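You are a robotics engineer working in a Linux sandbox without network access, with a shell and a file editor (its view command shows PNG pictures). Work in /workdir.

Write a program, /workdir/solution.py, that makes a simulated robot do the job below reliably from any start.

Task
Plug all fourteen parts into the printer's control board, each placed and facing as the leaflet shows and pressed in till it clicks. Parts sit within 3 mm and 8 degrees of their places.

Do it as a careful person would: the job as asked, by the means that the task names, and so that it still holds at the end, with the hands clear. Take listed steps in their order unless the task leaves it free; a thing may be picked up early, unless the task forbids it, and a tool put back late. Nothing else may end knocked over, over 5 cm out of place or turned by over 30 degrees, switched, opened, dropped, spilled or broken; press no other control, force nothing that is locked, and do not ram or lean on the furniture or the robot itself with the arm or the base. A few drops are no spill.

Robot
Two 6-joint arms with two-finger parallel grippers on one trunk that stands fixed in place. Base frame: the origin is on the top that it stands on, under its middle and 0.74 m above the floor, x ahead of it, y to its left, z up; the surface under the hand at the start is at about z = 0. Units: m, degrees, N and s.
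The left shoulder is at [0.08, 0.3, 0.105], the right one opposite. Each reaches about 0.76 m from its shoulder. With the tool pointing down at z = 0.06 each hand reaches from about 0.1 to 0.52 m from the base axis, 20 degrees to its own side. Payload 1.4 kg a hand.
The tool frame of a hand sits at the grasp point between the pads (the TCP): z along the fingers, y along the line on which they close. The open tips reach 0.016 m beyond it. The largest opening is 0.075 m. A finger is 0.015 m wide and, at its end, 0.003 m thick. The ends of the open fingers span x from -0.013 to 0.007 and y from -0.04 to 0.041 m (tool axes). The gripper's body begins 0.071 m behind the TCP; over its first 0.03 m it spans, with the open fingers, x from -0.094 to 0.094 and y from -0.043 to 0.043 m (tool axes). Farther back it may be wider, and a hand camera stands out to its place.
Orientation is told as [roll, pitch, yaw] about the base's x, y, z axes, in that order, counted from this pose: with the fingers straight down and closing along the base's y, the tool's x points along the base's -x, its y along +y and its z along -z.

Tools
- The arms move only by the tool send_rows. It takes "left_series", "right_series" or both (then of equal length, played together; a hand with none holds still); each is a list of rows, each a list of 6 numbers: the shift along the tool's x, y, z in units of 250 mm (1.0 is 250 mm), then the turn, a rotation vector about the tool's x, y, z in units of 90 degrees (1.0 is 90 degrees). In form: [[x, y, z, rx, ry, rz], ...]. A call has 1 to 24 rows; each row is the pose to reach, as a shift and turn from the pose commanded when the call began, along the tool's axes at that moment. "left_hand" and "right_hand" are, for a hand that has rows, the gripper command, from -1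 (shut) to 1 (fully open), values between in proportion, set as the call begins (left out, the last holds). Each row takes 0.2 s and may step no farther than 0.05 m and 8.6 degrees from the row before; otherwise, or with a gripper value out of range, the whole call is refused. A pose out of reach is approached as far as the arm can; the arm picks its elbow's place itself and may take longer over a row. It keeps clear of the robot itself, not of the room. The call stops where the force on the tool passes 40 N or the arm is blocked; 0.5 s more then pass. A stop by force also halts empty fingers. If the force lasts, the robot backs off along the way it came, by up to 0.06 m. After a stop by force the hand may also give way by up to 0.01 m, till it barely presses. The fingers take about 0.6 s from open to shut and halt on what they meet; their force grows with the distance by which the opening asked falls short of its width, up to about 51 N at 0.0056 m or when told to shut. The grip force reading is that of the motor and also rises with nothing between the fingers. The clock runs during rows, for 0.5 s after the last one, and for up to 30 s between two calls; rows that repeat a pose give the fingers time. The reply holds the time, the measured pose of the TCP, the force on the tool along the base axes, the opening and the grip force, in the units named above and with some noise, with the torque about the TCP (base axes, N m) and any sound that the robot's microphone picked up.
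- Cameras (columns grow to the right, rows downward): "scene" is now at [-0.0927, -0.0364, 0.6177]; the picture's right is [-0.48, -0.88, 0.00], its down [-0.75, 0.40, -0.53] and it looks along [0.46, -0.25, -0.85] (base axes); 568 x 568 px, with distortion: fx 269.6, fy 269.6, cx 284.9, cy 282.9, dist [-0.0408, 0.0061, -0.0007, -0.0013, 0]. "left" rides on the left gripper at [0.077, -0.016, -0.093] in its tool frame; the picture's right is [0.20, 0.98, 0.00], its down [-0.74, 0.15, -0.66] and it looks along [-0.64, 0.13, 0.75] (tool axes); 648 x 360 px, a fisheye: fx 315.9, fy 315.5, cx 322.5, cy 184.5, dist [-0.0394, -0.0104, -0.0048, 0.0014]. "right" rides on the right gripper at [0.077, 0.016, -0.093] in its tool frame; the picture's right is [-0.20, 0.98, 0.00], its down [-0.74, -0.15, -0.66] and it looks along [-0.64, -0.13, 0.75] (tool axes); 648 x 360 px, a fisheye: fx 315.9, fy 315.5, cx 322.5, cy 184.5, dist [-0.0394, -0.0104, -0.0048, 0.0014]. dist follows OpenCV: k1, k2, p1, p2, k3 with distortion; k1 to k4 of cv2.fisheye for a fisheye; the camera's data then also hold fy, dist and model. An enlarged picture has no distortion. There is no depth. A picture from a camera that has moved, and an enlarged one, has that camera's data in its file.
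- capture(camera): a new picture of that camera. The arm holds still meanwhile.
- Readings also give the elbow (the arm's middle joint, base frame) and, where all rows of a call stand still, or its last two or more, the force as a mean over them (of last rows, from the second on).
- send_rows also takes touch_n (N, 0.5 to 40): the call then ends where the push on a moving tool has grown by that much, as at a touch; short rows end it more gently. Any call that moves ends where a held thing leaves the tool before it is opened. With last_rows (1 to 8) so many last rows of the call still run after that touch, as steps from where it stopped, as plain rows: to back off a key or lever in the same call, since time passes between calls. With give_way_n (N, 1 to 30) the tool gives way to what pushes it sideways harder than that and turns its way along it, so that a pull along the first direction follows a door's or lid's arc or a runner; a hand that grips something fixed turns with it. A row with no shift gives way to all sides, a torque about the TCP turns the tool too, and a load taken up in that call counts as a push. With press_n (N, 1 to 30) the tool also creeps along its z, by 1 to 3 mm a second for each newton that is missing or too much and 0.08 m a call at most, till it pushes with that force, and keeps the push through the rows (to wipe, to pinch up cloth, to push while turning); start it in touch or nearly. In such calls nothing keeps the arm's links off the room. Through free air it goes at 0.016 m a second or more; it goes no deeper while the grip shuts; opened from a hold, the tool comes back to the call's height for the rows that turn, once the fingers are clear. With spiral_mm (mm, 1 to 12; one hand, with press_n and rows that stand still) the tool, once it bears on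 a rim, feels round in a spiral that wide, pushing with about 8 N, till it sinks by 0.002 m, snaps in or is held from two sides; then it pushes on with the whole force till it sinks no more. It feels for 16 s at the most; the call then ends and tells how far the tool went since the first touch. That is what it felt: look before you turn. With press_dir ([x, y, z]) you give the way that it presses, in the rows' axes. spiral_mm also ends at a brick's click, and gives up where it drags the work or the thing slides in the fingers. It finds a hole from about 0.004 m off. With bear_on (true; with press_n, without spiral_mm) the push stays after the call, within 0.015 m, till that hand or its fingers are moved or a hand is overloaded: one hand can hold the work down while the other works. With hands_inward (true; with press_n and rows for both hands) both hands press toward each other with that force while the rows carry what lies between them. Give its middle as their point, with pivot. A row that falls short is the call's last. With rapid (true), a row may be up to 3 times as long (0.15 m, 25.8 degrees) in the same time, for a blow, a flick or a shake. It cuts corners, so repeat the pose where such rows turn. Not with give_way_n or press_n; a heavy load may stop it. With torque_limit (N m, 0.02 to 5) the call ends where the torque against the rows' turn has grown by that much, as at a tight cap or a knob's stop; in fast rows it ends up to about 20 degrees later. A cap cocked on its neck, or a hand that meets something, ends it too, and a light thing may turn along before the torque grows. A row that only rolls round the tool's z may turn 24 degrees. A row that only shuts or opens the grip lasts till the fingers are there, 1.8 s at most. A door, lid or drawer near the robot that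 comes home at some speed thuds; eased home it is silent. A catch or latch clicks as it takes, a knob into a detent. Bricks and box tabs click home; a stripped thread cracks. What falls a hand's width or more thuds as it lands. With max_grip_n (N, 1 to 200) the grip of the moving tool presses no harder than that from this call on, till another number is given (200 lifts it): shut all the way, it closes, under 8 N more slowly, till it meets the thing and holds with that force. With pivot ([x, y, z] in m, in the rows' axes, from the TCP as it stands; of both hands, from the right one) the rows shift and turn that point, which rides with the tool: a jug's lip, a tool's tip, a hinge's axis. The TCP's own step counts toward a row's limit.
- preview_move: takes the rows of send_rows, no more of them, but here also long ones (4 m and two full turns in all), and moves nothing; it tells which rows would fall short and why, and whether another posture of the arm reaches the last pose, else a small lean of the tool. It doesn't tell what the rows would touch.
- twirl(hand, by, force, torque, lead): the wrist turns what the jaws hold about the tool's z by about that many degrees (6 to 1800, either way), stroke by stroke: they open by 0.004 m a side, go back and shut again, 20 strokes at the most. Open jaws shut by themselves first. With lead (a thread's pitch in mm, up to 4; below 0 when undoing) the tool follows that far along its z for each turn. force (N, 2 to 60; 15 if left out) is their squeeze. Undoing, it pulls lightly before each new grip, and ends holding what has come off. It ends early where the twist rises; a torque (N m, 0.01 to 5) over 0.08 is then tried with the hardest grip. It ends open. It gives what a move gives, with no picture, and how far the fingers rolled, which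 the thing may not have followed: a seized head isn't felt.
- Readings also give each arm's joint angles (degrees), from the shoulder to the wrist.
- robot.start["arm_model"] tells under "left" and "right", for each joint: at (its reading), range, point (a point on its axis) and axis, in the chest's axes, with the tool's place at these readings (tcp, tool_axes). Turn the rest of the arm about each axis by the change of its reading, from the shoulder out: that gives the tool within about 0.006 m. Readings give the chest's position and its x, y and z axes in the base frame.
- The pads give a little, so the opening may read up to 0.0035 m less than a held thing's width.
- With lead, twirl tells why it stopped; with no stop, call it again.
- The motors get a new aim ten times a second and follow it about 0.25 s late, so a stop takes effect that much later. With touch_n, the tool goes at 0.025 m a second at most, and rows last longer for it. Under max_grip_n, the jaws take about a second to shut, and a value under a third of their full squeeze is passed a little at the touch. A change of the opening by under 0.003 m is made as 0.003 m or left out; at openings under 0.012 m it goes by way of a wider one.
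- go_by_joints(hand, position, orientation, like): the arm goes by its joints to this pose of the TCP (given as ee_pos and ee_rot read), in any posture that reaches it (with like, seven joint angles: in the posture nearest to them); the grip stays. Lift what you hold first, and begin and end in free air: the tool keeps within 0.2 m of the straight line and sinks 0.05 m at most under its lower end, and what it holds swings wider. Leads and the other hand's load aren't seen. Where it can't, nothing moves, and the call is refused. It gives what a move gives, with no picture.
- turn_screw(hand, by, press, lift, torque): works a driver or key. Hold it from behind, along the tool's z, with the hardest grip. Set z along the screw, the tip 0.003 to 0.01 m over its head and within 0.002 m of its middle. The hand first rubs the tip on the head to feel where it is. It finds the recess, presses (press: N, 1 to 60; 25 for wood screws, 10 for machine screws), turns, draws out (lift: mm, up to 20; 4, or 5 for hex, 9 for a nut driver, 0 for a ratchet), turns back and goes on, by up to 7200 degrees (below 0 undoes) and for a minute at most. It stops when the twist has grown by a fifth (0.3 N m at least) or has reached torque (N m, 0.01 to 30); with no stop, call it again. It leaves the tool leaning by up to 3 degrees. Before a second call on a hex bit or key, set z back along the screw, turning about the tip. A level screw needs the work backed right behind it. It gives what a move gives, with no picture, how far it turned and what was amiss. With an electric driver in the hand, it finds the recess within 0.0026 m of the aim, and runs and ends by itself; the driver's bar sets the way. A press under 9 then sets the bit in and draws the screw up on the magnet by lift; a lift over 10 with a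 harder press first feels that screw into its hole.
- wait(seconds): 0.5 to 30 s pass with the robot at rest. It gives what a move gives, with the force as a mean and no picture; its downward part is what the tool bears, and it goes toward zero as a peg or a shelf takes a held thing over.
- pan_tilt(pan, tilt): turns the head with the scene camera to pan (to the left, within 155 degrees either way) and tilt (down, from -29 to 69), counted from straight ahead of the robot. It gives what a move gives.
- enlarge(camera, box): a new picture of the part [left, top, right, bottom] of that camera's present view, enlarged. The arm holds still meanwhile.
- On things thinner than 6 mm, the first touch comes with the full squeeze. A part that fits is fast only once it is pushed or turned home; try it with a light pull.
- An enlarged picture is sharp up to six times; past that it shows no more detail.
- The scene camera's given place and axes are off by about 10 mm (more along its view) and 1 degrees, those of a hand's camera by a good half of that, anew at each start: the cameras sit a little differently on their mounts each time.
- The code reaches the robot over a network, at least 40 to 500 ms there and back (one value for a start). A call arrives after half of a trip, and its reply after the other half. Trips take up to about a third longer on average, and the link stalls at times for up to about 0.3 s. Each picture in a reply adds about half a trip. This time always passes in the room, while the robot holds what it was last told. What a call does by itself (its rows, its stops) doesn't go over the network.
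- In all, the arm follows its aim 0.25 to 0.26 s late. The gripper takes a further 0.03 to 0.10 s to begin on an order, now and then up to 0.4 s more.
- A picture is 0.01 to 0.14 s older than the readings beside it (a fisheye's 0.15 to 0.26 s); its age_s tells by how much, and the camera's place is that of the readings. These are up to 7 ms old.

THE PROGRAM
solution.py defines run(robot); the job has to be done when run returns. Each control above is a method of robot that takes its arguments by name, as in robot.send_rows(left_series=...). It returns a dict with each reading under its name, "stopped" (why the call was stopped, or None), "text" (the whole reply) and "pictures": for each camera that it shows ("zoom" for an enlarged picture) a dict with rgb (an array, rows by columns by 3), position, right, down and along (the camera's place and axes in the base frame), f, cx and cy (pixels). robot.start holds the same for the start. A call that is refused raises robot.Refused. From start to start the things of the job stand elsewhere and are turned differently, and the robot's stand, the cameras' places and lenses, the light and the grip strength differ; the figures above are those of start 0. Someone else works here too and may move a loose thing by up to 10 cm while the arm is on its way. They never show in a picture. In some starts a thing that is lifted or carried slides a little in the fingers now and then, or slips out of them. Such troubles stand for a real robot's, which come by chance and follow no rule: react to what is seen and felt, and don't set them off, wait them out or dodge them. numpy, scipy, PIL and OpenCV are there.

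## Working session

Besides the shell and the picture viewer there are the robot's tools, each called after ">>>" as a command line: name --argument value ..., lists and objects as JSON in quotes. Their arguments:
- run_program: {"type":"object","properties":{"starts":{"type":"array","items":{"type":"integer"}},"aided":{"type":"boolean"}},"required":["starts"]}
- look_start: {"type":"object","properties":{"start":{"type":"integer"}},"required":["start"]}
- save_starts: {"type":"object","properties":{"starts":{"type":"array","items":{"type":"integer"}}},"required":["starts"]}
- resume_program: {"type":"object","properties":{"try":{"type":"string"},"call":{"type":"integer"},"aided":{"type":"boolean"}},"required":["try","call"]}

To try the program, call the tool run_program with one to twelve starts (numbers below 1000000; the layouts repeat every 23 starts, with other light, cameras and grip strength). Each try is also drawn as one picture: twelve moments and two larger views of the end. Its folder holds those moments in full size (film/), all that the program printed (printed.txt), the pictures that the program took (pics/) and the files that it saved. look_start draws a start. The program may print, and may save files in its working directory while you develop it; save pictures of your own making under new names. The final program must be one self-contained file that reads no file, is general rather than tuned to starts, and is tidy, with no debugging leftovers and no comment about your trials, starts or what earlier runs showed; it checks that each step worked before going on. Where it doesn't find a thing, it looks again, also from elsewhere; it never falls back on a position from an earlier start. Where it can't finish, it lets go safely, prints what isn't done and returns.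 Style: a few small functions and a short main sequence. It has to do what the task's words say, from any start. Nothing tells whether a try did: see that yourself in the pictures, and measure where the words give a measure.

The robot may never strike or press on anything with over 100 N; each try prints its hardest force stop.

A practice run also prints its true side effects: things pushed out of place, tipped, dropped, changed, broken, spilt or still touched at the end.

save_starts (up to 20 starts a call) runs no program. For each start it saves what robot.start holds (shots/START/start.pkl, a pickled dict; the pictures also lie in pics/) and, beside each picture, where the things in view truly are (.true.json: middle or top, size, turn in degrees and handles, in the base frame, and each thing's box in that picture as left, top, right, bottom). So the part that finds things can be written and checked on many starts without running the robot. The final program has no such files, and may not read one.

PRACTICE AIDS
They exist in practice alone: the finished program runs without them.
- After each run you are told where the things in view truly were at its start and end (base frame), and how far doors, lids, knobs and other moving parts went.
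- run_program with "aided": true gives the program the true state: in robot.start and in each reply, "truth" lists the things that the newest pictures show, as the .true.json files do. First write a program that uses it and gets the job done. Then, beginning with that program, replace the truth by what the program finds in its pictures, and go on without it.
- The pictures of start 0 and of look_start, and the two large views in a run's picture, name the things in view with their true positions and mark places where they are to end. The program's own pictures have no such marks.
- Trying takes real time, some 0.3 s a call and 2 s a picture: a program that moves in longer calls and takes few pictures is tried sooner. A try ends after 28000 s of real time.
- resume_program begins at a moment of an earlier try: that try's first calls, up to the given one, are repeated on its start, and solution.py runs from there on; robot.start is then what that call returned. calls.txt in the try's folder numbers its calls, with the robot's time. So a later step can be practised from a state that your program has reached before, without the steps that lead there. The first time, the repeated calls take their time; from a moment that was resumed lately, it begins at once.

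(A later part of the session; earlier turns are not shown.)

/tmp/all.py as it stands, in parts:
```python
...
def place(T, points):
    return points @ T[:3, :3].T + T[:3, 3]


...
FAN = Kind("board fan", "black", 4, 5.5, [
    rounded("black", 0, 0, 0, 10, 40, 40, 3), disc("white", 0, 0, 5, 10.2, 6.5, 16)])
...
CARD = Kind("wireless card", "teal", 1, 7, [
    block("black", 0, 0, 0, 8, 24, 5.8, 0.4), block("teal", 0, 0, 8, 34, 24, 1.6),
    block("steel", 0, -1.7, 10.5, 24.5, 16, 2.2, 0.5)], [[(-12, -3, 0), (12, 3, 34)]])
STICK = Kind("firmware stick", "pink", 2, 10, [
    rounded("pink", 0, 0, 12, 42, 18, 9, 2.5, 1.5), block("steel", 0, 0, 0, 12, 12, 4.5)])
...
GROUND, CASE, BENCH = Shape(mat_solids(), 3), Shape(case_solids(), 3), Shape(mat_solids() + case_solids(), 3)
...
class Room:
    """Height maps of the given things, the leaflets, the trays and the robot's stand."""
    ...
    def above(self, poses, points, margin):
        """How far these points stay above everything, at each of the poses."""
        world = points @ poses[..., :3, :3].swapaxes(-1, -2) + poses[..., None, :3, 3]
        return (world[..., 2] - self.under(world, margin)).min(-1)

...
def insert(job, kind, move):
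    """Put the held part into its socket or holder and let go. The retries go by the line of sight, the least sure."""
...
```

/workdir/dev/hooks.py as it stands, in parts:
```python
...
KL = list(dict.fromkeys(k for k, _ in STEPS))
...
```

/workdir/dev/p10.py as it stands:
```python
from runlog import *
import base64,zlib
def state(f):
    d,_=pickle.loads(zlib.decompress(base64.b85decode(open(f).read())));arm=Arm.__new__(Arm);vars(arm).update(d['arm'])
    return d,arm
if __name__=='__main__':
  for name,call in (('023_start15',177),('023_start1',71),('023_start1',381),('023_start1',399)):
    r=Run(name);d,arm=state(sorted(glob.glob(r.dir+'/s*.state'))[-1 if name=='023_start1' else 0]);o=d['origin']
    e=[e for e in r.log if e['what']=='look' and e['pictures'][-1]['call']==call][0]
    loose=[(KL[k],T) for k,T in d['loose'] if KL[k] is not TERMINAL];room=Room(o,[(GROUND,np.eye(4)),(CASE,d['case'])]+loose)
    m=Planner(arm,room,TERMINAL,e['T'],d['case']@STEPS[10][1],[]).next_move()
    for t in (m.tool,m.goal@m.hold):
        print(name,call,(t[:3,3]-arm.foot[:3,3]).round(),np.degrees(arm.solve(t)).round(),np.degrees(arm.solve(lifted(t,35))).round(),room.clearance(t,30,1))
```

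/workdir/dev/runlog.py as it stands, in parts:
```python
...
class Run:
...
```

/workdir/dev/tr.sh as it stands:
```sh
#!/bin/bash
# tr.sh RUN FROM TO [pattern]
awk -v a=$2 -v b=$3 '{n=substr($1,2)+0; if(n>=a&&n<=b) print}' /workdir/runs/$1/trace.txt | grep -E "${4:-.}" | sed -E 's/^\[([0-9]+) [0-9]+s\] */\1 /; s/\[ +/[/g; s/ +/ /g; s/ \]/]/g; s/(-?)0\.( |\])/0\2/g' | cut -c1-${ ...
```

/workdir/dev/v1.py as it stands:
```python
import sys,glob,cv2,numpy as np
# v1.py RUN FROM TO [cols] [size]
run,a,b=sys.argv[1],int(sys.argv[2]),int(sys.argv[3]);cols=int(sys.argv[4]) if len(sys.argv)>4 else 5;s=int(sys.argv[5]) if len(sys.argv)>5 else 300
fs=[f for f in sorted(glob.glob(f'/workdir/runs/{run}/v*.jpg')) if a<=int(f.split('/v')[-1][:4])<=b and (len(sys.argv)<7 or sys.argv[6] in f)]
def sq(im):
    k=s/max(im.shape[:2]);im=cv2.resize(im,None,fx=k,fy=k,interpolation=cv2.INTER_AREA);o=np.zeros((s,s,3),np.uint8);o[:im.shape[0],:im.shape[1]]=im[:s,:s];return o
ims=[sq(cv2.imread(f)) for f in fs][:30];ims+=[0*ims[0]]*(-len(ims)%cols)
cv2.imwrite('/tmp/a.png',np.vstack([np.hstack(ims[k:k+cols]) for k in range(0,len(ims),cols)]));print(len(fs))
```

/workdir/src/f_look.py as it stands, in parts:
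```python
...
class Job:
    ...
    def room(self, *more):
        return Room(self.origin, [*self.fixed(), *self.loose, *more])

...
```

>>> run_program --starts '[61,52,47,49,54,58,59,60,62,63,64,69]'

```text
start 61: the program ran to its end; ended at 1831 s after 949 calls; force stops 0; side effects: none; picture: runs/038_start61/film.png
truly, at the start (base frame, m): stepper driver middle [0.357, -0.059, 0.02], turned -8.0 degrees; stepper driver middle [0.208, -0.061, 0.016], turned 42.0 degrees; stepper driver middle [0.409, -0.23, 0.016], turned -2.0 degrees; stepper driver middle [0.365, -0.289, 0.016], turned -1.0 degrees; stepper driver middle [0.406, -0.502, 0.016], turned 175.0 degrees; red blade fuse middle [0.374, -0.137, 0.011], turned 149.0 degrees; blue blade fuse middle [0.293, -0.013, 0.007], turned 96.0 degrees; yellow blade fuse middle [0.295, -0.203, 0.011], turned -41.0 degrees; terminal block middle [0.14, -0.159, 0.01], turned -115.0 degrees; terminal block middle [0.113, -0.232, 0.007], turned -128.0 degrees; heater relay middle [0.423, -0.427, 0.016], turned -56.0 degrees; wireless card middle [0.268, -0.52, 0.027], turned -90.0 degrees; firmware stick middle [0.213, -0.52, 0.031], turned -90.0 degrees; board fan middle [0.268, -0.605, 0.02], turned -90.0 degrees; drop off tray middle [0.458, 0.27, 0.03], turned -90.0 degrees; electronics board middle [0.298, -0.35, 0.01], turned -90.0 degrees
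truly, at the end (base frame, m): stepper driver middle [0.3, -0.364, 0.035], turned -90.0 degrees; stepper driver middle [0.3, -0.394, 0.035], turned -90.0 degrees; stepper driver middle [0.3, -0.304, 0.035], turned -90.0 degrees; stepper driver middle [0.3, -0.274, 0.035], turned -90.0 degrees; stepper driver middle [0.3, -0.334, 0.035], turned -90.0 degrees; red blade fuse middle [0.256, -0.272, 0.033], turned 90.0 degrees; blue blade fuse middle [0.292, -0.008, 0.003], turned 97.0 degrees; yellow blade fuse middle [0.295, -0.203, 0.011], turned -41.0 degrees; terminal block middle [0.14, -0.159, 0.01], turned -115.0 degrees; terminal block middle [0.113, -0.232, 0.007], turned -128.0 degrees; heater relay middle [0.3, -0.431, 0.038], turned 90.0 degrees; wireless card middle [0.268, -0.52, 0.027], turned -90.0 degrees; firmware stick middle [0.213, -0.52, 0.031], turned -90.0 degrees; board fan middle [0.268, -0.605, 0.02], turned -90.0 degrees; drop off tray middle [0.458, 0.27, 0.03], turned -90.0 degrees; control board case middle [0.258, -0.35, 0.023], turned -90.0 degrees
7 of 14 parts clicked home.
Not plugged in: blue fuse, yellow fuse, board fan, terminal block, terminal block, wireless card, firmware stick
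step3+ step3+ step3+ step2+ step3+ heat3+ red3+ blue10 FAILED(761:fingers didn't get;781:fingers can't get ;801:fingers can't get ;821:fingers can't get ) yell0 FAILED boar0 FAILED term0 FAILED term0 FAILED wire0 FAILED firm0 FAILED blue0 FAILED yell0 FAILED boar0 FAILED term0 FAILED term0 FAILED wire0 FAILED firm0 FAILED | sim 1831 real 1889 s

start 52: the program ran to its end; ended at 2904 s after 1379 calls; force stops 0; side effects: none; picture: runs/038_start52/film.png
truly, at the start (base frame, m): stepper driver middle [0.338, -0.094, 0.022], turned -71.0 degrees; stepper driver middle [0.248, -0.007, 0.008], turned -23.0 degrees; stepper driver middle [0.4, -0.286, 0.016], turned -155.0 degrees; stepper driver middle [0.325, -0.13, 0.022], turned 80.0 degrees; stepper driver middle [0.362, -0.408, 0.016], turned -120.0 degrees; red blade fuse middle [0.408, -0.176, 0.011], turned 156.0 degrees; blue blade fuse middle [0.395, -0.105, 0.011], turned 93.0 degrees; yellow blade fuse middle [0.403, -0.342, 0.011], turned -120.0 degrees; terminal block middle [0.134, -0.14, 0.007], turned -116.0 degrees; heater relay middle [0.361, -0.538, 0.016], turned -118.0 degrees; wireless card middle [0.268, -0.52, 0.027], turned -90.0 degrees; firmware stick middle [0.213, -0.52, 0.031], turned -90.0 degrees; board fan middle [0.268, -0.605, 0.02], turned -90.0 degrees; drop off tray middle [0.458, 0.27, 0.03], turned -90.0 degrees; electronics board middle [0.298, -0.35, 0.01], turned -90.0 degrees; control board case middle [0.258, -0.35, 0.023], turned -90.0 degrees
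truly, at the end (base frame, m): stepper driver middle [0.3, -0.364, 0.035], turned -89.0 degrees; stepper driver middle [0.3, -0.394, 0.035], turned -89.0 degrees; stepper driver middle [0.3, -0.274, 0.035], turned -89.0 degrees; stepper driver middle [0.3, -0.334, 0.035], turned -89.0 degrees; stepper driver middle [0.3, -0.304, 0.035], turned -89.0 degrees; red blade fuse middle [0.255, -0.272, 0.033], turned 91.0 degrees; blue blade fuse middle [0.255, -0.308, 0.033], turned 91.0 degrees; yellow blade fuse middle [0.255, -0.344, 0.033], turned 91.0 degrees; terminal block middle [0.211, -0.278, 0.033], turned -89.0 degrees; terminal block middle [0.211, -0.324, 0.033], turned -90.0 degrees; heater relay middle [0.3, -0.431, 0.038], turned -89.0 degrees; wireless card middle [0.211, -0.372, 0.04], turned -90.0 degrees; firmware stick middle [0.211, -0.422, 0.044], turned -90.0 degrees; board fan middle [0.255, -0.406, 0.038], turned -90.0 degrees; drop off tray middle [0.458, 0.27, 0.03], turned -90.0 degrees; control board case middle [0.258, -0.35, 0.023], turned -90.0 degrees
14 of 14 parts clicked home.
step3+ step3+ step3+ step2+ step3+ heat2+ red3+ blue3+ yell5--+(935:part doesn't go in) boar1+ term3S+ term3+ wire1+ firm1+ | sim 2904 real 3015 s

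start 47: the program ran to its end; ended at 2461 s after 1237 calls; force stops 0; side effects: none; picture: runs/038_start47/film.png
truly, at the start (base frame, m): stepper driver middle [0.288, -0.04, 0.016], turned 102.0 degrees; stepper driver middle [0.3, -0.095, 0.018], turned -168.0 degrees; stepper driver middle [0.237, -0.153, 0.016], turned 165.0 degrees; stepper driver middle [0.241, -0.482, 0.016], turned 24.0 degrees; stepper driver middle [0.271, -0.156, 0.02], turned 99.0 degrees; red blade fuse middle [0.43, -0.168, 0.011], turned -112.0 degrees; blue blade fuse middle [0.374, -0.085, 0.011], turned -145.0 degrees; yellow blade fuse middle [0.404, -0.324, 0.011], turned 43.0 degrees; terminal block middle [0.112, -0.248, 0.007], turned 86.0 degrees; terminal block middle [0.211, -0.074, 0.015], turned -122.0 degrees; heater relay middle [0.279, -0.559, 0.016], turned -125.0 degrees; wireless card middle [0.268, -0.52, 0.027], turned -90.0 degrees; firmware stick middle [0.213, -0.52, 0.031], turned -90.0 degrees; board fan middle [0.268, -0.605, 0.02], turned -90.0 degrees; drop off tray middle [0.458, 0.27, 0.03], turned -90.0 degrees; electronics board middle [0.298, -0.35, 0.01], turned -90.0 degrees
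truly, at the end (base frame, m): stepper driver middle [0.3, -0.394, 0.035], turned -90.0 degrees; stepper driver middle [0.3, -0.364, 0.035], turned -90.0 degrees; stepper driver middle [0.3, -0.304, 0.035], turned -90.0 degrees; stepper driver middle [0.3, -0.334, 0.035], turned -90.0 degrees; stepper driver middle [0.3, -0.274, 0.035], turned -90.0 degrees; red blade fuse middle [0.255, -0.272, 0.033], turned 91.0 degrees; blue blade fuse middle [0.255, -0.308, 0.033], turned 91.0 degrees; yellow blade fuse middle [0.255, -0.344, 0.033], turned 90.0 degrees; terminal block middle [0.211, -0.324, 0.033], turned -90.0 degrees; terminal block middle [0.211, -0.278, 0.033], turned -90.0 degrees; heater relay middle [0.3, -0.431, 0.038], turned -89.0 degrees; wireless card middle [0.211, -0.372, 0.04], turned -89.0 degrees; firmware stick middle [0.211, -0.422, 0.044], turned -90.0 degrees; board fan middle [0.255, -0.406, 0.038], turned -90.0 degrees; drop off tray middle [0.458, 0.27, 0.03], turned -90.0 degrees; control board case middle [0.258, -0.35, 0.023], turned -90.0 degrees
14 of 14 parts clicked home.
step2+ step2+ step2+ step2+ step2+ heat2+ red4+ blue2+ yell3+ boar1+ term3SSS+(958:part isn't there;976:part isn't there) term2S+ wire1+ firm1+ | sim 2460 real 2488 s

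start 49: the program ran to its end; ended at 3002 s after 1502 calls; force stops 0; side effects: none; picture: runs/038_start49/film.png
truly, at the start (base frame, m): stepper driver middle [0.179, 0.155, 0.016], turned 116.0 degrees; stepper driver middle [0.389, 0.143, 0.016], turned -101.0 degrees; stepper driver middle [0.406, -0.09, 0.016], turned -141.0 degrees; stepper driver middle [0.42, 0.021, 0.016], turned 60.0 degrees; stepper driver middle [0.373, -0.151, 0.016], turned -140.0 degrees; red blade fuse middle [0.361, -0.068, 0.011], turned -12.0 degrees; blue blade fuse middle [0.301, 0.136, 0.011], turned -167.0 degrees; yellow blade fuse middle [0.28, -0.022, 0.011], turned -18.0 degrees; terminal block middle [0.118, -0.187, 0.007], turned 36.0 degrees; terminal block middle [0.144, -0.253, 0.007], turned 18.0 degrees; heater relay middle [0.372, -0.289, 0.016], turned -47.0 degrees; wireless card middle [0.268, -0.32, 0.027], turned -90.0 degrees; firmware stick middle [0.213, -0.32, 0.031], turned -90.0 degrees; board fan middle [0.268, -0.405, 0.02], turned -90.0 degrees; site model leaflet middle [0.572, -0.375, 0.133], turned -90.0 degrees; drop off tray middle [0.458, 0.47, 0.03], turned -90.0 degrees
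truly, at the end (base frame, m): stepper driver middle [0.3, -0.194, 0.035], turned -90.0 degrees; stepper driver middle [0.3, -0.164, 0.035], turned -90.0 degrees; stepper driver middle [0.3, -0.104, 0.035], turned -90.0 degrees; stepper driver middle [0.3, -0.134, 0.035], turned -90.0 degrees; stepper driver middle [0.3, -0.074, 0.035], turned -90.0 degrees; red blade fuse middle [0.255, -0.072, 0.033], turned 91.0 degrees; blue blade fuse middle [0.255, -0.108, 0.033], turned 91.0 degrees; yellow blade fuse middle [0.255, -0.144, 0.033], turned 91.0 degrees; terminal block middle [0.211, -0.078, 0.033], turned -90.0 degrees; terminal block middle [0.211, -0.124, 0.033], turned -90.0 degrees; heater relay middle [0.3, -0.231, 0.038], turned -89.0 degrees; wireless card middle [0.211, -0.172, 0.04], turned -90.0 degrees; firmware stick middle [0.211, -0.222, 0.044], turned -90.0 degrees; board fan middle [0.255, -0.206, 0.038], turned -90.0 degrees; drop off tray middle [0.458, 0.47, 0.03], turned -90.0 degrees; control board leaflet middle [0.567, 0.066, 0.133], turned -89.0 degrees
14 of 14 parts clicked home.
step2+ step3+ step3+ step2+ step3+ heat2+ red3+(574:part isn't there;592:part isn't there) blue3+ yell3+ boar1+ term6SSS+(1006:fingers didn't get;1033:stopped in row 6 (;1099:fingers didn't get;1153:part isn't there) term2+ wire1+ firm1+ | sim 3002 real 2822 s

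start 54: the program ran to its end; ended at 2337 s after 1223 calls; force stops 0; side effects: none; picture: runs/038_start54/film.png
truly, at the start (base frame, m): stepper driver middle [0.215, -0.025, 0.016], turned 93.0 degrees; stepper driver middle [0.292, -0.117, 0.017], turned -12.0 degrees; stepper driver middle [0.395, -0.24, 0.016], turned 127.0 degrees; stepper driver middle [0.372, -0.182, 0.016], turned 0.0 degrees; stepper driver middle [0.36, -0.359, 0.016], turned 126.0 degrees; red blade fuse middle [0.43, -0.294, 0.011], turned -90.0 degrees; blue blade fuse middle [0.402, -0.094, 0.011], turned -29.0 degrees; yellow blade fuse middle [0.402, -0.352, 0.011], turned 1.0 degrees; terminal block middle [0.148, -0.191, 0.011], turned 173.0 degrees; terminal block middle [0.232, -0.481, 0.015], turned -92.0 degrees; heater relay middle [0.423, -0.486, 0.016], turned -40.0 degrees; wireless card middle [0.268, -0.52, 0.027], turned -90.0 degrees; firmware stick middle [0.213, -0.52, 0.031], turned -90.0 degrees; board fan middle [0.268, -0.605, 0.02], turned -90.0 degrees; drop off tray middle [0.458, 0.27, 0.03], turned -90.0 degrees; electronics board middle [0.298, -0.35, 0.01], turned -90.0 degrees
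truly, at the end (base frame, m): stepper driver middle [0.3, -0.394, 0.035], turned -90.0 degrees; stepper driver middle [0.3, -0.364, 0.035], turned -90.0 degrees; stepper driver middle [0.3, -0.304, 0.035], turned -90.0 degrees; stepper driver middle [0.3, -0.334, 0.035], turned -90.0 degrees; stepper driver middle [0.3, -0.274, 0.035], turned -90.0 degrees; red blade fuse middle [0.255, -0.272, 0.033], turned 90.0 degrees; blue blade fuse middle [0.255, -0.308, 0.033], turned 90.0 degrees; yellow blade fuse middle [0.255, -0.344, 0.033], turned 90.0 degrees; terminal block middle [0.211, -0.278, 0.033], turned -90.0 degrees; terminal block middle [0.211, -0.324, 0.033], turned -90.0 degrees; heater relay middle [0.3, -0.431, 0.038], turned -89.0 degrees; wireless card middle [0.211, -0.372, 0.04], turned -90.0 degrees; firmware stick middle [0.211, -0.422, 0.044], turned -90.0 degrees; board fan middle [0.255, -0.406, 0.038], turned -90.0 degrees; drop off tray middle [0.458, 0.27, 0.03], turned -90.0 degrees; control board case middle [0.258, -0.35, 0.023], turned -90.0 degrees
14 of 14 parts clicked home.
step3+ step3+ step3+ step3+ step3+ heat3+ red3+ blue3+ yell2+ boar1+ term3+ term2+ wire1+ firm1+ | sim 2337 real 2360 s

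start 58: the program ran to its end; ended at 2357 s after 1161 calls; force stops 0; side effects: none; picture: runs/038_start58/film.png
truly, at the start (base frame, m): stepper driver middle [0.263, -0.048, 0.016], turned -92.0 degrees; stepper driver middle [0.219, -0.043, 0.016], turned 35.0 degrees; stepper driver middle [0.246, -0.135, 0.016], turned 153.0 degrees; stepper driver middle [0.326, -0.206, 0.022], turned 130.0 degrees; stepper driver middle [0.383, -0.17, 0.016], turned 10.0 degrees; red blade fuse middle [0.246, -0.182, 0.011], turned 15.0 degrees; blue blade fuse middle [0.166, -0.056, 0.011], turned -22.0 degrees; yellow blade fuse middle [0.424, -0.241, 0.011], turned 80.0 degrees; terminal block middle [0.139, -0.177, 0.007], turned 44.0 degrees; terminal block middle [0.223, -0.219, 0.015], turned -175.0 degrees; heater relay middle [0.385, -0.254, 0.016], turned 109.0 degrees; wireless card middle [0.268, -0.52, 0.027], turned -90.0 degrees; firmware stick middle [0.213, -0.52, 0.031], turned -90.0 degrees; board fan middle [0.268, -0.605, 0.02], turned -90.0 degrees; drop off tray middle [0.458, 0.27, 0.03], turned -90.0 degrees; electronics board middle [0.298, -0.35, 0.01], turned -90.0 degrees
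truly, at the end (base frame, m): stepper driver middle [0.3, -0.364, 0.035], turned -90.0 degrees; stepper driver middle [0.3, -0.394, 0.035], turned -90.0 degrees; stepper driver middle [0.3, -0.334, 0.035], turned -90.0 degrees; stepper driver middle [0.3, -0.274, 0.035], turned -90.0 degrees; stepper driver middle [0.3, -0.304, 0.035], turned -90.0 degrees; red blade fuse middle [0.255, -0.272, 0.033], turned 91.0 degrees; blue blade fuse middle [0.255, -0.308, 0.033], turned 91.0 degrees; yellow blade fuse middle [0.255, -0.344, 0.033], turned 91.0 degrees; terminal block middle [0.211, -0.324, 0.033], turned -90.0 degrees; terminal block middle [0.211, -0.278, 0.033], turned -90.0 degrees; heater relay middle [0.3, -0.431, 0.038], turned 91.0 degrees; wireless card middle [0.211, -0.372, 0.04], turned -89.0 degrees; firmware stick middle [0.211, -0.422, 0.044], turned -90.0 degrees; board fan middle [0.255, -0.406, 0.038], turned -90.0 degrees; drop off tray middle [0.458, 0.27, 0.03], turned -90.0 degrees; control board case middle [0.258, -0.35, 0.023], turned -90.0 degrees
14 of 14 parts clicked home.
step2+ step3+ step2+ step2+ step3+ heat3+ red3+ blue3+ yell3+ boar1+ term2+ term3+ wire1+ firm1+ | sim 2356 real 2337 s

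start 59: the program ran to its end; ended at 2634 s after 1192 calls; force stops 0; side effects: none; picture: runs/038_start59/film.png
truly, at the start (base frame, m): stepper driver middle [0.165, -0.038, 0.016], turned -172.0 degrees; stepper driver middle [0.409, -0.044, 0.016], turned -77.0 degrees; stepper driver middle [0.42, -0.201, 0.016], turned 110.0 degrees; stepper driver middle [0.43, -0.365, 0.016], turned 146.0 degrees; stepper driver middle [0.408, -0.243, 0.016], turned 72.0 degrees; red blade fuse middle [0.297, -0.2, 0.011], turned 54.0 degrees; blue blade fuse middle [0.235, -0.006, 0.003], turned -32.0 degrees; yellow blade fuse middle [0.292, -0.138, 0.012], turned 115.0 degrees; terminal block middle [0.13, -0.092, 0.007], turned 97.0 degrees; terminal block middle [0.169, -0.147, 0.015], turned -180.0 degrees; heater relay middle [0.361, -0.41, 0.016], turned 46.0 degrees; wireless card middle [0.268, -0.52, 0.027], turned -90.0 degrees; firmware stick middle [0.213, -0.52, 0.031], turned -90.0 degrees; board fan middle [0.268, -0.605, 0.02], turned -90.0 degrees; drop off tray middle [0.458, 0.27, 0.03], turned -90.0 degrees; electronics board middle [0.298, -0.35, 0.01], turned -90.0 degrees
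truly, at the end (base frame, m): stepper driver middle [0.3, -0.394, 0.035], turned -90.0 degrees; stepper driver middle [0.3, -0.364, 0.035], turned -90.0 degrees; stepper driver middle [0.301, -0.274, 0.035], turned -90.0 degrees; stepper driver middle [0.301, -0.334, 0.035], turned -90.0 degrees; stepper driver middle [0.301, -0.304, 0.035], turned -90.0 degrees; red blade fuse middle [0.256, -0.272, 0.033], turned 91.0 degrees; blue blade fuse middle [0.256, -0.308, 0.033], turned 91.0 degrees; yellow blade fuse middle [0.256, -0.344, 0.033], turned 91.0 degrees; terminal block middle [0.212, -0.324, 0.033], turned -90.0 degrees; terminal block middle [0.212, -0.278, 0.033], turned -90.0 degrees; heater relay middle [0.3, -0.431, 0.038], turned 90.0 degrees; wireless card middle [0.212, -0.372, 0.04], turned -89.0 degrees; firmware stick middle [0.211, -0.422, 0.044], turned -90.0 degrees; board fan middle [0.255, -0.406, 0.038], turned -90.0 degrees; drop off tray middle [0.458, 0.27, 0.03], turned -90.0 degrees; control board case middle [0.259, -0.35, 0.023], turned -90.0 degrees
14 of 14 parts clicked home.
step2+(75:part isn't there;91:part isn't there) step2+ step3+ step3+ step2+ heat2+ red3+ blue4+(695:fingers didn't get) yell3+ boar1+ term2+ term3+ wire1+ firm1+ | sim 2634 real 2520 s

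start 60: the program ran to its end; ended at 2804 s after 1328 calls; force stops 0; side effects: none; picture: runs/038_start60/film.png
truly, at the start (base frame, m): stepper driver middle [0.367, -0.05, 0.016], turned 162.0 degrees; stepper driver middle [0.25, -0.106, 0.016], turned 22.0 degrees; stepper driver middle [0.394, -0.435, 0.016], turned -138.0 degrees; stepper driver middle [0.379, -0.237, 0.016], turned 101.0 degrees; stepper driver middle [0.384, -0.194, 0.016], turned -121.0 degrees; red blade fuse middle [0.234, -0.152, 0.011], turned 77.0 degrees; blue blade fuse middle [0.395, -0.057, 0.011], turned 114.0 degrees; yellow blade fuse middle [0.371, -0.129, 0.011], turned 144.0 degrees; terminal block middle [0.149, -0.197, 0.012], turned -28.0 degrees; terminal block middle [0.171, -0.066, 0.015], turned 129.0 degrees; heater relay middle [0.412, -0.39, 0.016], turned -161.0 degrees; wireless card middle [0.268, -0.52, 0.027], turned -90.0 degrees; firmware stick middle [0.213, -0.52, 0.031], turned -90.0 degrees; board fan middle [0.268, -0.605, 0.02], turned -90.0 degrees; drop off tray middle [0.458, 0.27, 0.03], turned -90.0 degrees; electronics board middle [0.298, -0.35, 0.01], turned -90.0 degrees
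truly, at the end (base frame, m): stepper driver middle [0.3, -0.334, 0.035], turned -90.0 degrees; stepper driver middle [0.3, -0.394, 0.035], turned -90.0 degrees; stepper driver middle [0.3, -0.364, 0.035], turned -90.0 degrees; stepper driver middle [0.3, -0.274, 0.035], turned -90.0 degrees; stepper driver middle [0.3, -0.304, 0.035], turned -90.0 degrees; red blade fuse middle [0.255, -0.272, 0.033], turned 90.0 degrees; blue blade fuse middle [0.255, -0.308, 0.033], turned 90.0 degrees; yellow blade fuse middle [0.255, -0.344, 0.033], turned 90.0 degrees; terminal block middle [0.211, -0.278, 0.033], turned -90.0 degrees; terminal block middle [0.211, -0.324, 0.033], turned -90.0 degrees; heater relay middle [0.3, -0.431, 0.038], turned 91.0 degrees; wireless card middle [0.211, -0.372, 0.04], turned -90.0 degrees; firmware stick middle [0.211, -0.422, 0.044], turned -90.0 degrees; board fan middle [0.255, -0.406, 0.038], turned -90.0 degrees; drop off tray middle [0.458, 0.27, 0.03], turned -90.0 degrees; control board case middle [0.258, -0.35, 0.023], turned -90.0 degrees
14 of 14 parts clicked home.
step2+ step3+ step3+(258:stopped in row 11 ) step3+(349:part isn't there;365:part isn't there) step3+ heat3+ red3+ blue3+ yell3+ boar1+ term3+ term3-+ wire1+ firm1+ | sim 2804 real 2805 s

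start 62: the program ran to its end; ended at 2671 s after 1176 calls; force stops 0; side effects: none; picture: runs/038_start62/film.png
truly, at the start (base frame, m): stepper driver middle [0.466, 0.142, 0.012], turned 0.0 degrees; stepper driver middle [0.356, 0.15, 0.01], turned 61.0 degrees; stepper driver middle [0.459, 0.013, 0.016], turned -175.0 degrees; stepper driver middle [0.417, -0.153, 0.016], turned -55.0 degrees; stepper driver middle [0.442, -0.241, 0.016], turned -133.0 degrees; red blade fuse middle [0.451, -0.086, 0.011], turned -27.0 degrees; blue blade fuse middle [0.402, 0.133, 0.009], turned -151.0 degrees; yellow blade fuse middle [0.46, -0.047, 0.011], turned 151.0 degrees; terminal block middle [0.193, -0.026, 0.007], turned -24.0 degrees; terminal block middle [0.139, -0.175, 0.007], turned 72.0 degrees; heater relay middle [0.461, -0.162, 0.016], turned 151.0 degrees; wireless card middle [0.318, -0.37, 0.027], turned -90.0 degrees; firmware stick middle [0.263, -0.37, 0.031], turned -90.0 degrees; board fan middle [0.318, -0.455, 0.02], turned -90.0 degrees; electronics board middle [0.348, -0.2, 0.01], turned -90.0 degrees; control board case middle [0.308, -0.2, 0.023], turned -90.0 degrees
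truly, at the end (base frame, m): stepper driver middle [0.35, -0.244, 0.035], turned -90.0 degrees; stepper driver middle [0.35, -0.214, 0.035], turned -90.0 degrees; stepper driver middle [0.35, -0.184, 0.035], turned -90.0 degrees; stepper driver middle [0.35, -0.124, 0.035], turned -90.0 degrees; stepper driver middle [0.35, -0.154, 0.035], turned -90.0 degrees; red blade fuse middle [0.305, -0.122, 0.033], turned 90.0 degrees; blue blade fuse middle [0.305, -0.158, 0.033], turned -89.0 degrees; yellow blade fuse middle [0.305, -0.194, 0.033], turned 90.0 degrees; terminal block middle [0.261, -0.128, 0.033], turned -91.0 degrees; terminal block middle [0.261, -0.174, 0.033], turned -90.0 degrees; heater relay middle [0.35, -0.281, 0.038], turned 90.0 degrees; wireless card middle [0.261, -0.222, 0.04], turned -90.0 degrees; firmware stick middle [0.261, -0.272, 0.044], turned -90.0 degrees; board fan middle [0.305, -0.256, 0.038], turned -90.0 degrees; drop off tray middle [0.508, 0.42, 0.03], turned -90.0 degrees
14 of 14 parts clicked home.
step3+ step2+ step3+ step3+ step2+ heat3+ red3+ blue3+ yell3+ boar1+ term2+ term3+ wire1+ firm1+ | sim 2670 real 2501 s

start 63: the program ran to its end; ended at 2605 s after 1312 calls; force stops 0; side effects: none; picture: runs/038_start63/film.png
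truly, at the start (base frame, m): stepper driver middle [0.44, 0.001, 0.016], turned -71.0 degrees; stepper driver middle [0.359, -0.07, 0.02], turned 173.0 degrees; stepper driver middle [0.477, -0.084, 0.016], turned -123.0 degrees; stepper driver middle [0.438, -0.411, 0.016], turned 18.0 degrees; stepper driver middle [0.481, -0.183, 0.016], turned 52.0 degrees; red blade fuse middle [0.442, -0.282, 0.011], turned 89.0 degrees; blue blade fuse middle [0.312, 0.018, 0.011], turned 46.0 degrees; yellow blade fuse middle [0.417, -0.075, 0.011], turned 84.0 degrees; terminal block middle [0.281, -0.113, 0.015], turned -17.0 degrees; terminal block middle [0.214, -0.127, 0.015], turned -55.0 degrees; heater relay middle [0.422, -0.202, 0.016], turned 178.0 degrees; wireless card middle [0.318, -0.47, 0.027], turned -90.0 degrees; firmware stick middle [0.263, -0.47, 0.031], turned -90.0 degrees; board fan middle [0.318, -0.555, 0.02], turned -90.0 degrees; electronics board middle [0.348, -0.3, 0.01], turned -90.0 degrees; control board case middle [0.308, -0.3, 0.023], turned -90.0 degrees
truly, at the end (base frame, m): stepper driver middle [0.35, -0.344, 0.035], turned -90.0 degrees; stepper driver middle [0.35, -0.284, 0.035], turned -90.0 degrees; stepper driver middle [0.35, -0.314, 0.035], turned -89.0 degrees; stepper driver middle [0.35, -0.254, 0.035], turned -90.0 degrees; stepper driver middle [0.35, -0.224, 0.035], turned -89.0 degrees; red blade fuse middle [0.305, -0.222, 0.033], turned 92.0 degrees; blue blade fuse middle [0.305, -0.258, 0.033], turned 92.0 degrees; yellow blade fuse middle [0.305, -0.294, 0.033], turned 91.0 degrees; terminal block middle [0.261, -0.274, 0.033], turned -89.0 degrees; terminal block middle [0.261, -0.228, 0.033], turned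 -90.0 degrees; heater relay middle [0.35, -0.381, 0.038], turned -89.0 degrees; wireless card middle [0.261, -0.322, 0.04], turned -88.0 degrees; firmware stick middle [0.261, -0.372, 0.044], turned -89.0 degrees; board fan middle [0.305, -0.356, 0.038], turned -90.0 degrees; drop off tray middle [0.508, 0.32, 0.03], turned -90.0 degrees; control board case middle [0.308, -0.3, 0.023], turned -90.0 degrees
14 of 14 parts clicked home.
step3+ step3+(161:part isn't there;178:part isn't there) step3+ step2+ step3+ heat3+ red3+ blue3+ yell3+ boar1+ term3+ term3+ wire1+ firm1+ | sim 2605 real 2569 s

start 64: the program ran to its end; ended at 2315 s after 1230 calls; force stops 0; side effects: none; picture: runs/038_start64/film.png
truly, at the start (base frame, m): stepper driver middle [0.209, -0.028, 0.016], turned -48.0 degrees; stepper driver middle [0.282, -0.043, 0.016], turned -162.0 degrees; stepper driver middle [0.249, -0.126, 0.02], turned 172.0 degrees; stepper driver middle [0.404, -0.156, 0.016], turned -130.0 degrees; stepper driver middle [0.423, -0.365, 0.016], turned 109.0 degrees; red blade fuse middle [0.293, -0.161, 0.012], turned -94.0 degrees; blue blade fuse middle [0.383, -0.111, 0.011], turned 173.0 degrees; yellow blade fuse middle [0.418, -0.215, 0.011], turned -154.0 degrees; terminal block middle [0.224, -0.19, 0.015], turned -120.0 degrees; terminal block middle [0.168, -0.196, 0.015], turned 72.0 degrees; heater relay middle [0.422, -0.249, 0.016], turned -138.0 degrees; wireless card middle [0.268, -0.52, 0.027], turned -90.0 degrees; firmware stick middle [0.213, -0.52, 0.031], turned -90.0 degrees; board fan middle [0.268, -0.605, 0.02], turned -90.0 degrees; drop off tray middle [0.458, 0.27, 0.03], turned -90.0 degrees; electronics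 board middle [0.298, -0.35, 0.01], turned -90.0 degrees
truly, at the end (base frame, m): stepper driver middle [0.3, -0.394, 0.035], turned -90.0 degrees; stepper driver middle [0.3, -0.334, 0.035], turned -90.0 degrees; stepper driver middle [0.3, -0.364, 0.035], turned -90.0 degrees; stepper driver middle [0.3, -0.304, 0.035], turned -90.0 degrees; stepper driver middle [0.3, -0.274, 0.035], turned -90.0 degrees; red blade fuse middle [0.255, -0.272, 0.033], turned 90.0 degrees; blue blade fuse middle [0.255, -0.308, 0.033], turned 90.0 degrees; yellow blade fuse middle [0.255, -0.344, 0.033], turned 90.0 degrees; terminal block middle [0.211, -0.278, 0.033], turned -90.0 degrees; terminal block middle [0.211, -0.324, 0.033], turned -90.0 degrees; heater relay middle [0.3, -0.431, 0.038], turned 90.0 degrees; wireless card middle [0.211, -0.372, 0.04], turned -90.0 degrees; firmware stick middle [0.211, -0.422, 0.044], turned -90.0 degrees; board fan middle [0.255, -0.406, 0.038], turned -90.0 degrees; drop off tray middle [0.458, 0.27, 0.03], turned -90.0 degrees; control board case middle [0.258, -0.35, 0.023], turned -90.0 degrees
14 of 14 parts clicked home.
step2+ step3+ step2+(247:part isn't there;263:part isn't there) step1+ step3+ heat3+ red3+ blue3+ yell2+ boar1+ term2+ term4+(1097:part doesn't go in) wire1+ firm1+ | sim 2315 real 2378 s

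start 69: the program ran to its end; ended at 2509 s after 1331 calls; force stops 0; side effects: none; picture: runs/038_start69/film.png
truly, at the start (base frame, m): stepper driver middle [0.365, -0.029, 0.016], turned 32.0 degrees; stepper driver middle [0.27, -0.057, 0.019], turned 84.0 degrees; stepper driver middle [0.26, -0.17, 0.021], turned 180.0 degrees; stepper driver middle [0.234, -0.209, 0.016], turned -167.0 degrees; stepper driver middle [0.426, -0.382, 0.016], turned -50.0 degrees; red blade fuse middle [0.376, -0.205, 0.011], turned 104.0 degrees; blue blade fuse middle [0.182, -0.032, 0.011], turned 150.0 degrees; yellow blade fuse middle [0.355, -0.469, 0.011], turned 95.0 degrees; terminal block middle [0.134, -0.134, 0.007], turned 107.0 degrees; terminal block middle [0.137, -0.086, 0.007], turned -145.0 degrees; heater relay middle [0.376, -0.247, 0.016], turned -113.0 degrees; wireless card middle [0.268, -0.52, 0.027], turned -90.0 degrees; firmware stick middle [0.213, -0.52, 0.031], turned -90.0 degrees; board fan middle [0.268, -0.605, 0.02], turned -90.0 degrees; drop off tray middle [0.458, 0.27, 0.03], turned -90.0 degrees; electronics board middle [0.298, -0.35, 0.01], turned -90.0 degrees
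truly, at the end (base frame, m): stepper driver middle [0.3, -0.394, 0.035], turned -90.0 degrees; stepper driver middle [0.3, -0.364, 0.035], turned -90.0 degrees; stepper driver middle [0.3, -0.304, 0.035], turned -90.0 degrees; stepper driver middle [0.3, -0.274, 0.035], turned -90.0 degrees; stepper driver middle [0.3, -0.334, 0.035], turned -90.0 degrees; red blade fuse middle [0.255, -0.272, 0.033], turned 91.0 degrees; blue blade fuse middle [0.255, -0.308, 0.033], turned 91.0 degrees; yellow blade fuse middle [0.255, -0.344, 0.033], turned 91.0 degrees; terminal block middle [0.211, -0.278, 0.033], turned -90.0 degrees; terminal block middle [0.211, -0.324, 0.033], turned -89.0 degrees; heater relay middle [0.3, -0.431, 0.038], turned 90.0 degrees; wireless card middle [0.211, -0.372, 0.04], turned -89.0 degrees; firmware stick middle [0.211, -0.422, 0.044], turned -89.0 degrees; board fan middle [0.255, -0.406, 0.038], turned -90.0 degrees; drop off tray middle [0.458, 0.27, 0.03], turned -90.0 degrees; control board case middle [0.258, -0.35, 0.023], turned -90.0 degrees
14 of 14 parts clicked home.
step3+ step3+ step3+(266:part isn't there;284:part isn't there) step3+ step3+ heat2+ red3+ blue3+ yell4+(882:fingers didn't get) boar1+ term3+ term3+ wire1+ firm1+ | sim 2509 real 2495 s
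```

```bash
cd /workdir; W=190 dev/tr.sh 038_start61 725 850 'HITCH|plan|look|gather|=====|in hand|text|press|shove|fingers 0|not free' | head -40; cd dev; python3 v1.py 038_start61 735 800 4 320 look
```

```text
732 text: ['heard: snap']
733 press held z [5.3 5.1 4.7 3.4 -0.4 0.8] xy [0.5 -0.6] [-0.3 -0.3] F 21 open 17.7 clicks 1 None
739 ===== blue fuse 8
748 look blue fuse odds 450 per 2.1 at [40.2 336.2 2.6] moved [4.7 -0.1 -4.3] up [0.47, 0.88, 0.0] turned 175 rested [0 0 0] lead 344 in 2
754 plan 1s right LAY z lean 3 20 pad [-1.5 4. 9.4] width 18.9 open 27.9 to [-18.3 253.3 11.5] q [56. 36. -9. 64. -2. -31.]
761 HITCH the fingers didn't get the part
769 gather 5s term[-146,120] term[-120,192] yell[37,147] wire[6,-164] blue[33,342]
779 look blue fuse odds 558 per 2.0 at [32.3 341.7 -2.1] moved [-7.9 5.5 -4.7] up [-0.01, 1.0, 0.02] turned 172 rested [0 0 0] lead 629 in 2
780 plan NONE
781 HITCH the fingers can't get at the part
789 gather 6s term[-146,120] term[-119,192] yell[37,147] wire[5,-162] blue[40,343]
799 look blue fuse odds 530 per 1.9 at [32.2 341.4 -1.4] moved [-0.1 -0.4 0.7] up [-0.01, 1.0, 0.02] turned 0 rested [0 0 0] lead 648 in 2
800 plan NONE
801 HITCH the fingers can't get at the part
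809 gather 6s term[-145,119] term[-119,192] yell[37,147] wire[5,-163] blue[33,342]
819 look blue fuse odds 518 per 1.8 at [31.2 342.1 -1.3] moved [-1. 0.7 0] up [-0.02, 1.0, 0.01] turned 1 rested [0 0 0] lead 599 in 2
820 plan NONE
821 HITCH the fingers can't get at the part
829 gather 7s term[-145,119] term[-119,192] yell[38,147] wire[5,-162] blue[30,342] firm[-45,-165]
839 look blue fuse odds 553 per 2.1 at [39. 341.6 -1.4] moved [7.8 -0.5 -0.1] up [-0.14, -0.98, 0.13] turned 172 rested [0 0 0] lead 384 in 2
840 plan NONE
841 HITCH the fingers can't get at the part
849 gather 6s term[-145,119] term[-119,192] yell[37,147] wire[5,-163] blue[40,343] firm[-45,-165]
6
```

View /tmp/a.png

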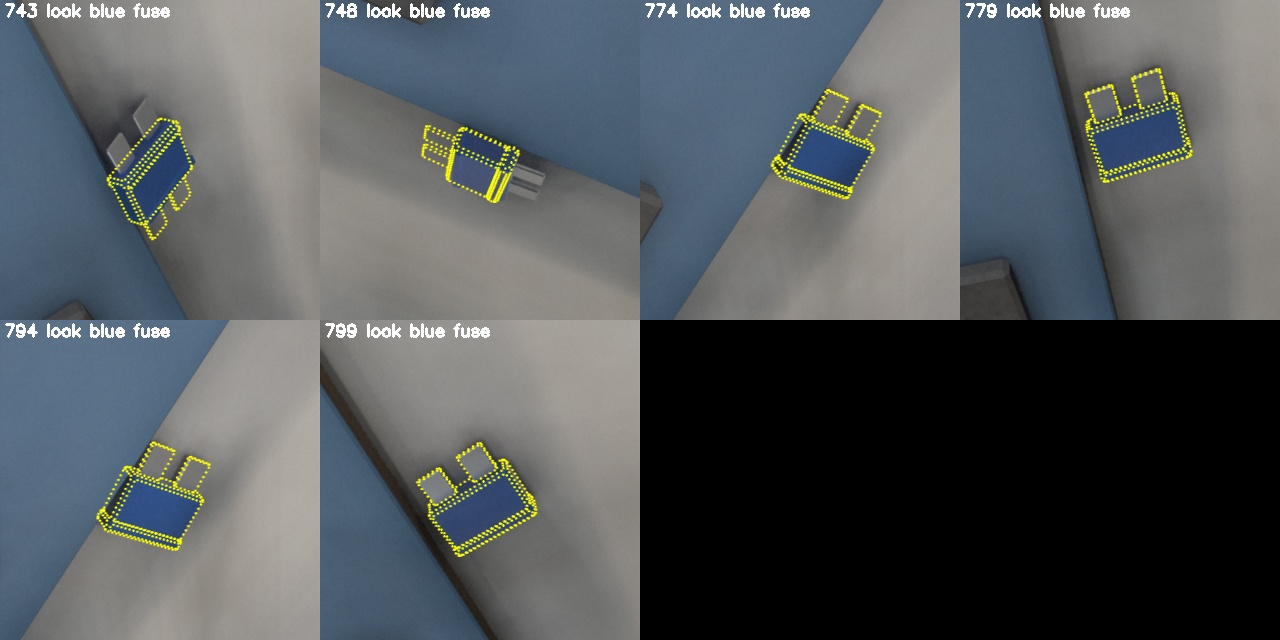

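```bash
cd /workdir/dev; cat > /tmp/z1.py <<'E'
import sys,re;sys.path.insert(0,'/workdir/dev')
from p10 import *
rows=[]
for dname in sorted(glob.glob('/workdir/runs/038_*')):
    name=os.path.basename(dname);r=Run(name)
    d,arm=state(sorted(glob.glob(r.dir+'/s*.state'),key=lambda f:int(f.split('/s')[-1][:-6]))[0]);room=Room(d['origin'],[(GROUND,np.eye(4)),(CASE,d['case'])])
    rest={}
    for l in open(r.dir+'/trace.txt'):
        m=re.match(r'\[(\d+) .* look .* per ([-\d.]+).*rested \[([^\]]*)\]',l)
        if m and float(m[2])>.8: rest[int(m[1])]=float(m[3].split()[2])
    mine=[]
    for e in r.log:
        if e['what']=='look' and e['pictures'][-1]['call'] in rest and abs(e['T'][2,:3]).max()>.993 and KL[e['kind']] not in (CARD,STICK,FAN):
            k=KL[e['kind']];c=place(e['T'],k.centre);z=rest[e['pictures'][-1]['call']]
            if z==0: z=-room.above(e['T'],k.points,-1)
            if abs(z)<6.5: mine.append((*c[:2],z))
    m=np.array(mine);A=np.c_[np.ones(len(m)),m[:,:2]/300];co=np.linalg.lstsq(A,m[:,2],rcond=None)[0]
    print(name,len(m),'z range %.1f %.1f'%(m[:,2].min(),m[:,2].max()),'plane',co.round(1),'res %.1f'%np.std(m[:,2]-A@co),'origin',d['origin'].round());rows+=mine
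m=np.array(rows)
for a,b in((-400,-200),(-200,-50),(-50,100),(100,230),(230,300),(300,400)):
    s=m[(m[:,1]>a)&(m[:,1]<=b),2];print(a,b,len(s),'mean %.1f sd %.1f'%(s.mean(),s.std()),s.min().round(1),s.max().round(1))
E
python3 /tmp/z1.py; grep -h "calibrated\|touched" ../runs/038_start61/trace.txt | cut -c1-220
```

```text
038_start47 22 z range -2.3 1.0 plane [-1.1 -0.2  0.3] res 0.7 origin [ 247. -350.    0.]
038_start49 33 z range -2.5 3.2 plane [-0.4 -1.9 -1.1] res 1.1 origin [ 252. -151.    0.]
038_start52 28 z range -3.3 0.9 plane [-1.3  0.3 -0.2] res 0.8 origin [ 267. -342.    0.]
038_start54 30 z range -1.9 0.4 plane [-0.7  0.1 -0.2] res 0.6 origin [ 257. -351.    0.]
038_start58 28 z range -1.6 1.8 plane [0.5 0.4 0.2] res 0.7 origin [ 257. -347.   -0.]
038_start59 28 z range -1.5 0.9 plane [ 0.  -0.7 -0.3] res 0.5 origin [ 258. -352.    0.]
038_start60 29 z range -2.6 1.1 plane [-0.4 -1.1 -0.5] res 0.8 origin [ 258. -350.    0.]
038_start61 25 z range -0.5 4.8 plane [1.4 1.5 1.8] res 0.8 origin [ 250. -348.   -0.]
038_start62 28 z range -2.0 1.5 plane [-0.1 -0.9  0.8] res 0.7 origin [ 315. -199.   -0.]
038_start63 29 z range -1.3 1.9 plane [ 0.3 -1.2  0.5] res 0.7 origin [ 307. -292.    0.]
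038_start64 27 z range -3.0 0.3 plane [-1.3 -2.   0.5] res 0.6 origin [ 268. -350.    0.]
038_start69 29 z range -2.8 2.0 plane [ 0.  -1.8  0.4] res 0.7 origin [ 252. -352.    0.]
-400 -200 87 mean -0.2 sd 1.0 -2.6 2.7
-200 -50 14 mean -0.2 sd 1.0 -1.5 2.1
-50 100 26 mean -0.6 sd 1.3 -2.8 3.2
100 230 66 mean -0.3 sd 1.2 -3.0 2.7
230 300 118 mean -0.2 sd 1.2 -3.3 3.5
300 400 25 mean 1.2 sd 2.2 -2.2 4.8
[40 79s] calibrated right 10 4 rms [0.27, 0.46, 0.3, 0.12, 0.22, 0.12] origin [ 249.8 -347.6   -0. ] mount [-13.2  -8.   11.5  -0.4   0.1   0.2]
[57 140s] touched [array([0.8, 0.1])] rms [0.29, 0.46, 0.26, 0.11, 0.19, 0.12] mount [-13.2  -8.   11.4  -0.4   0.1   0.2]
```

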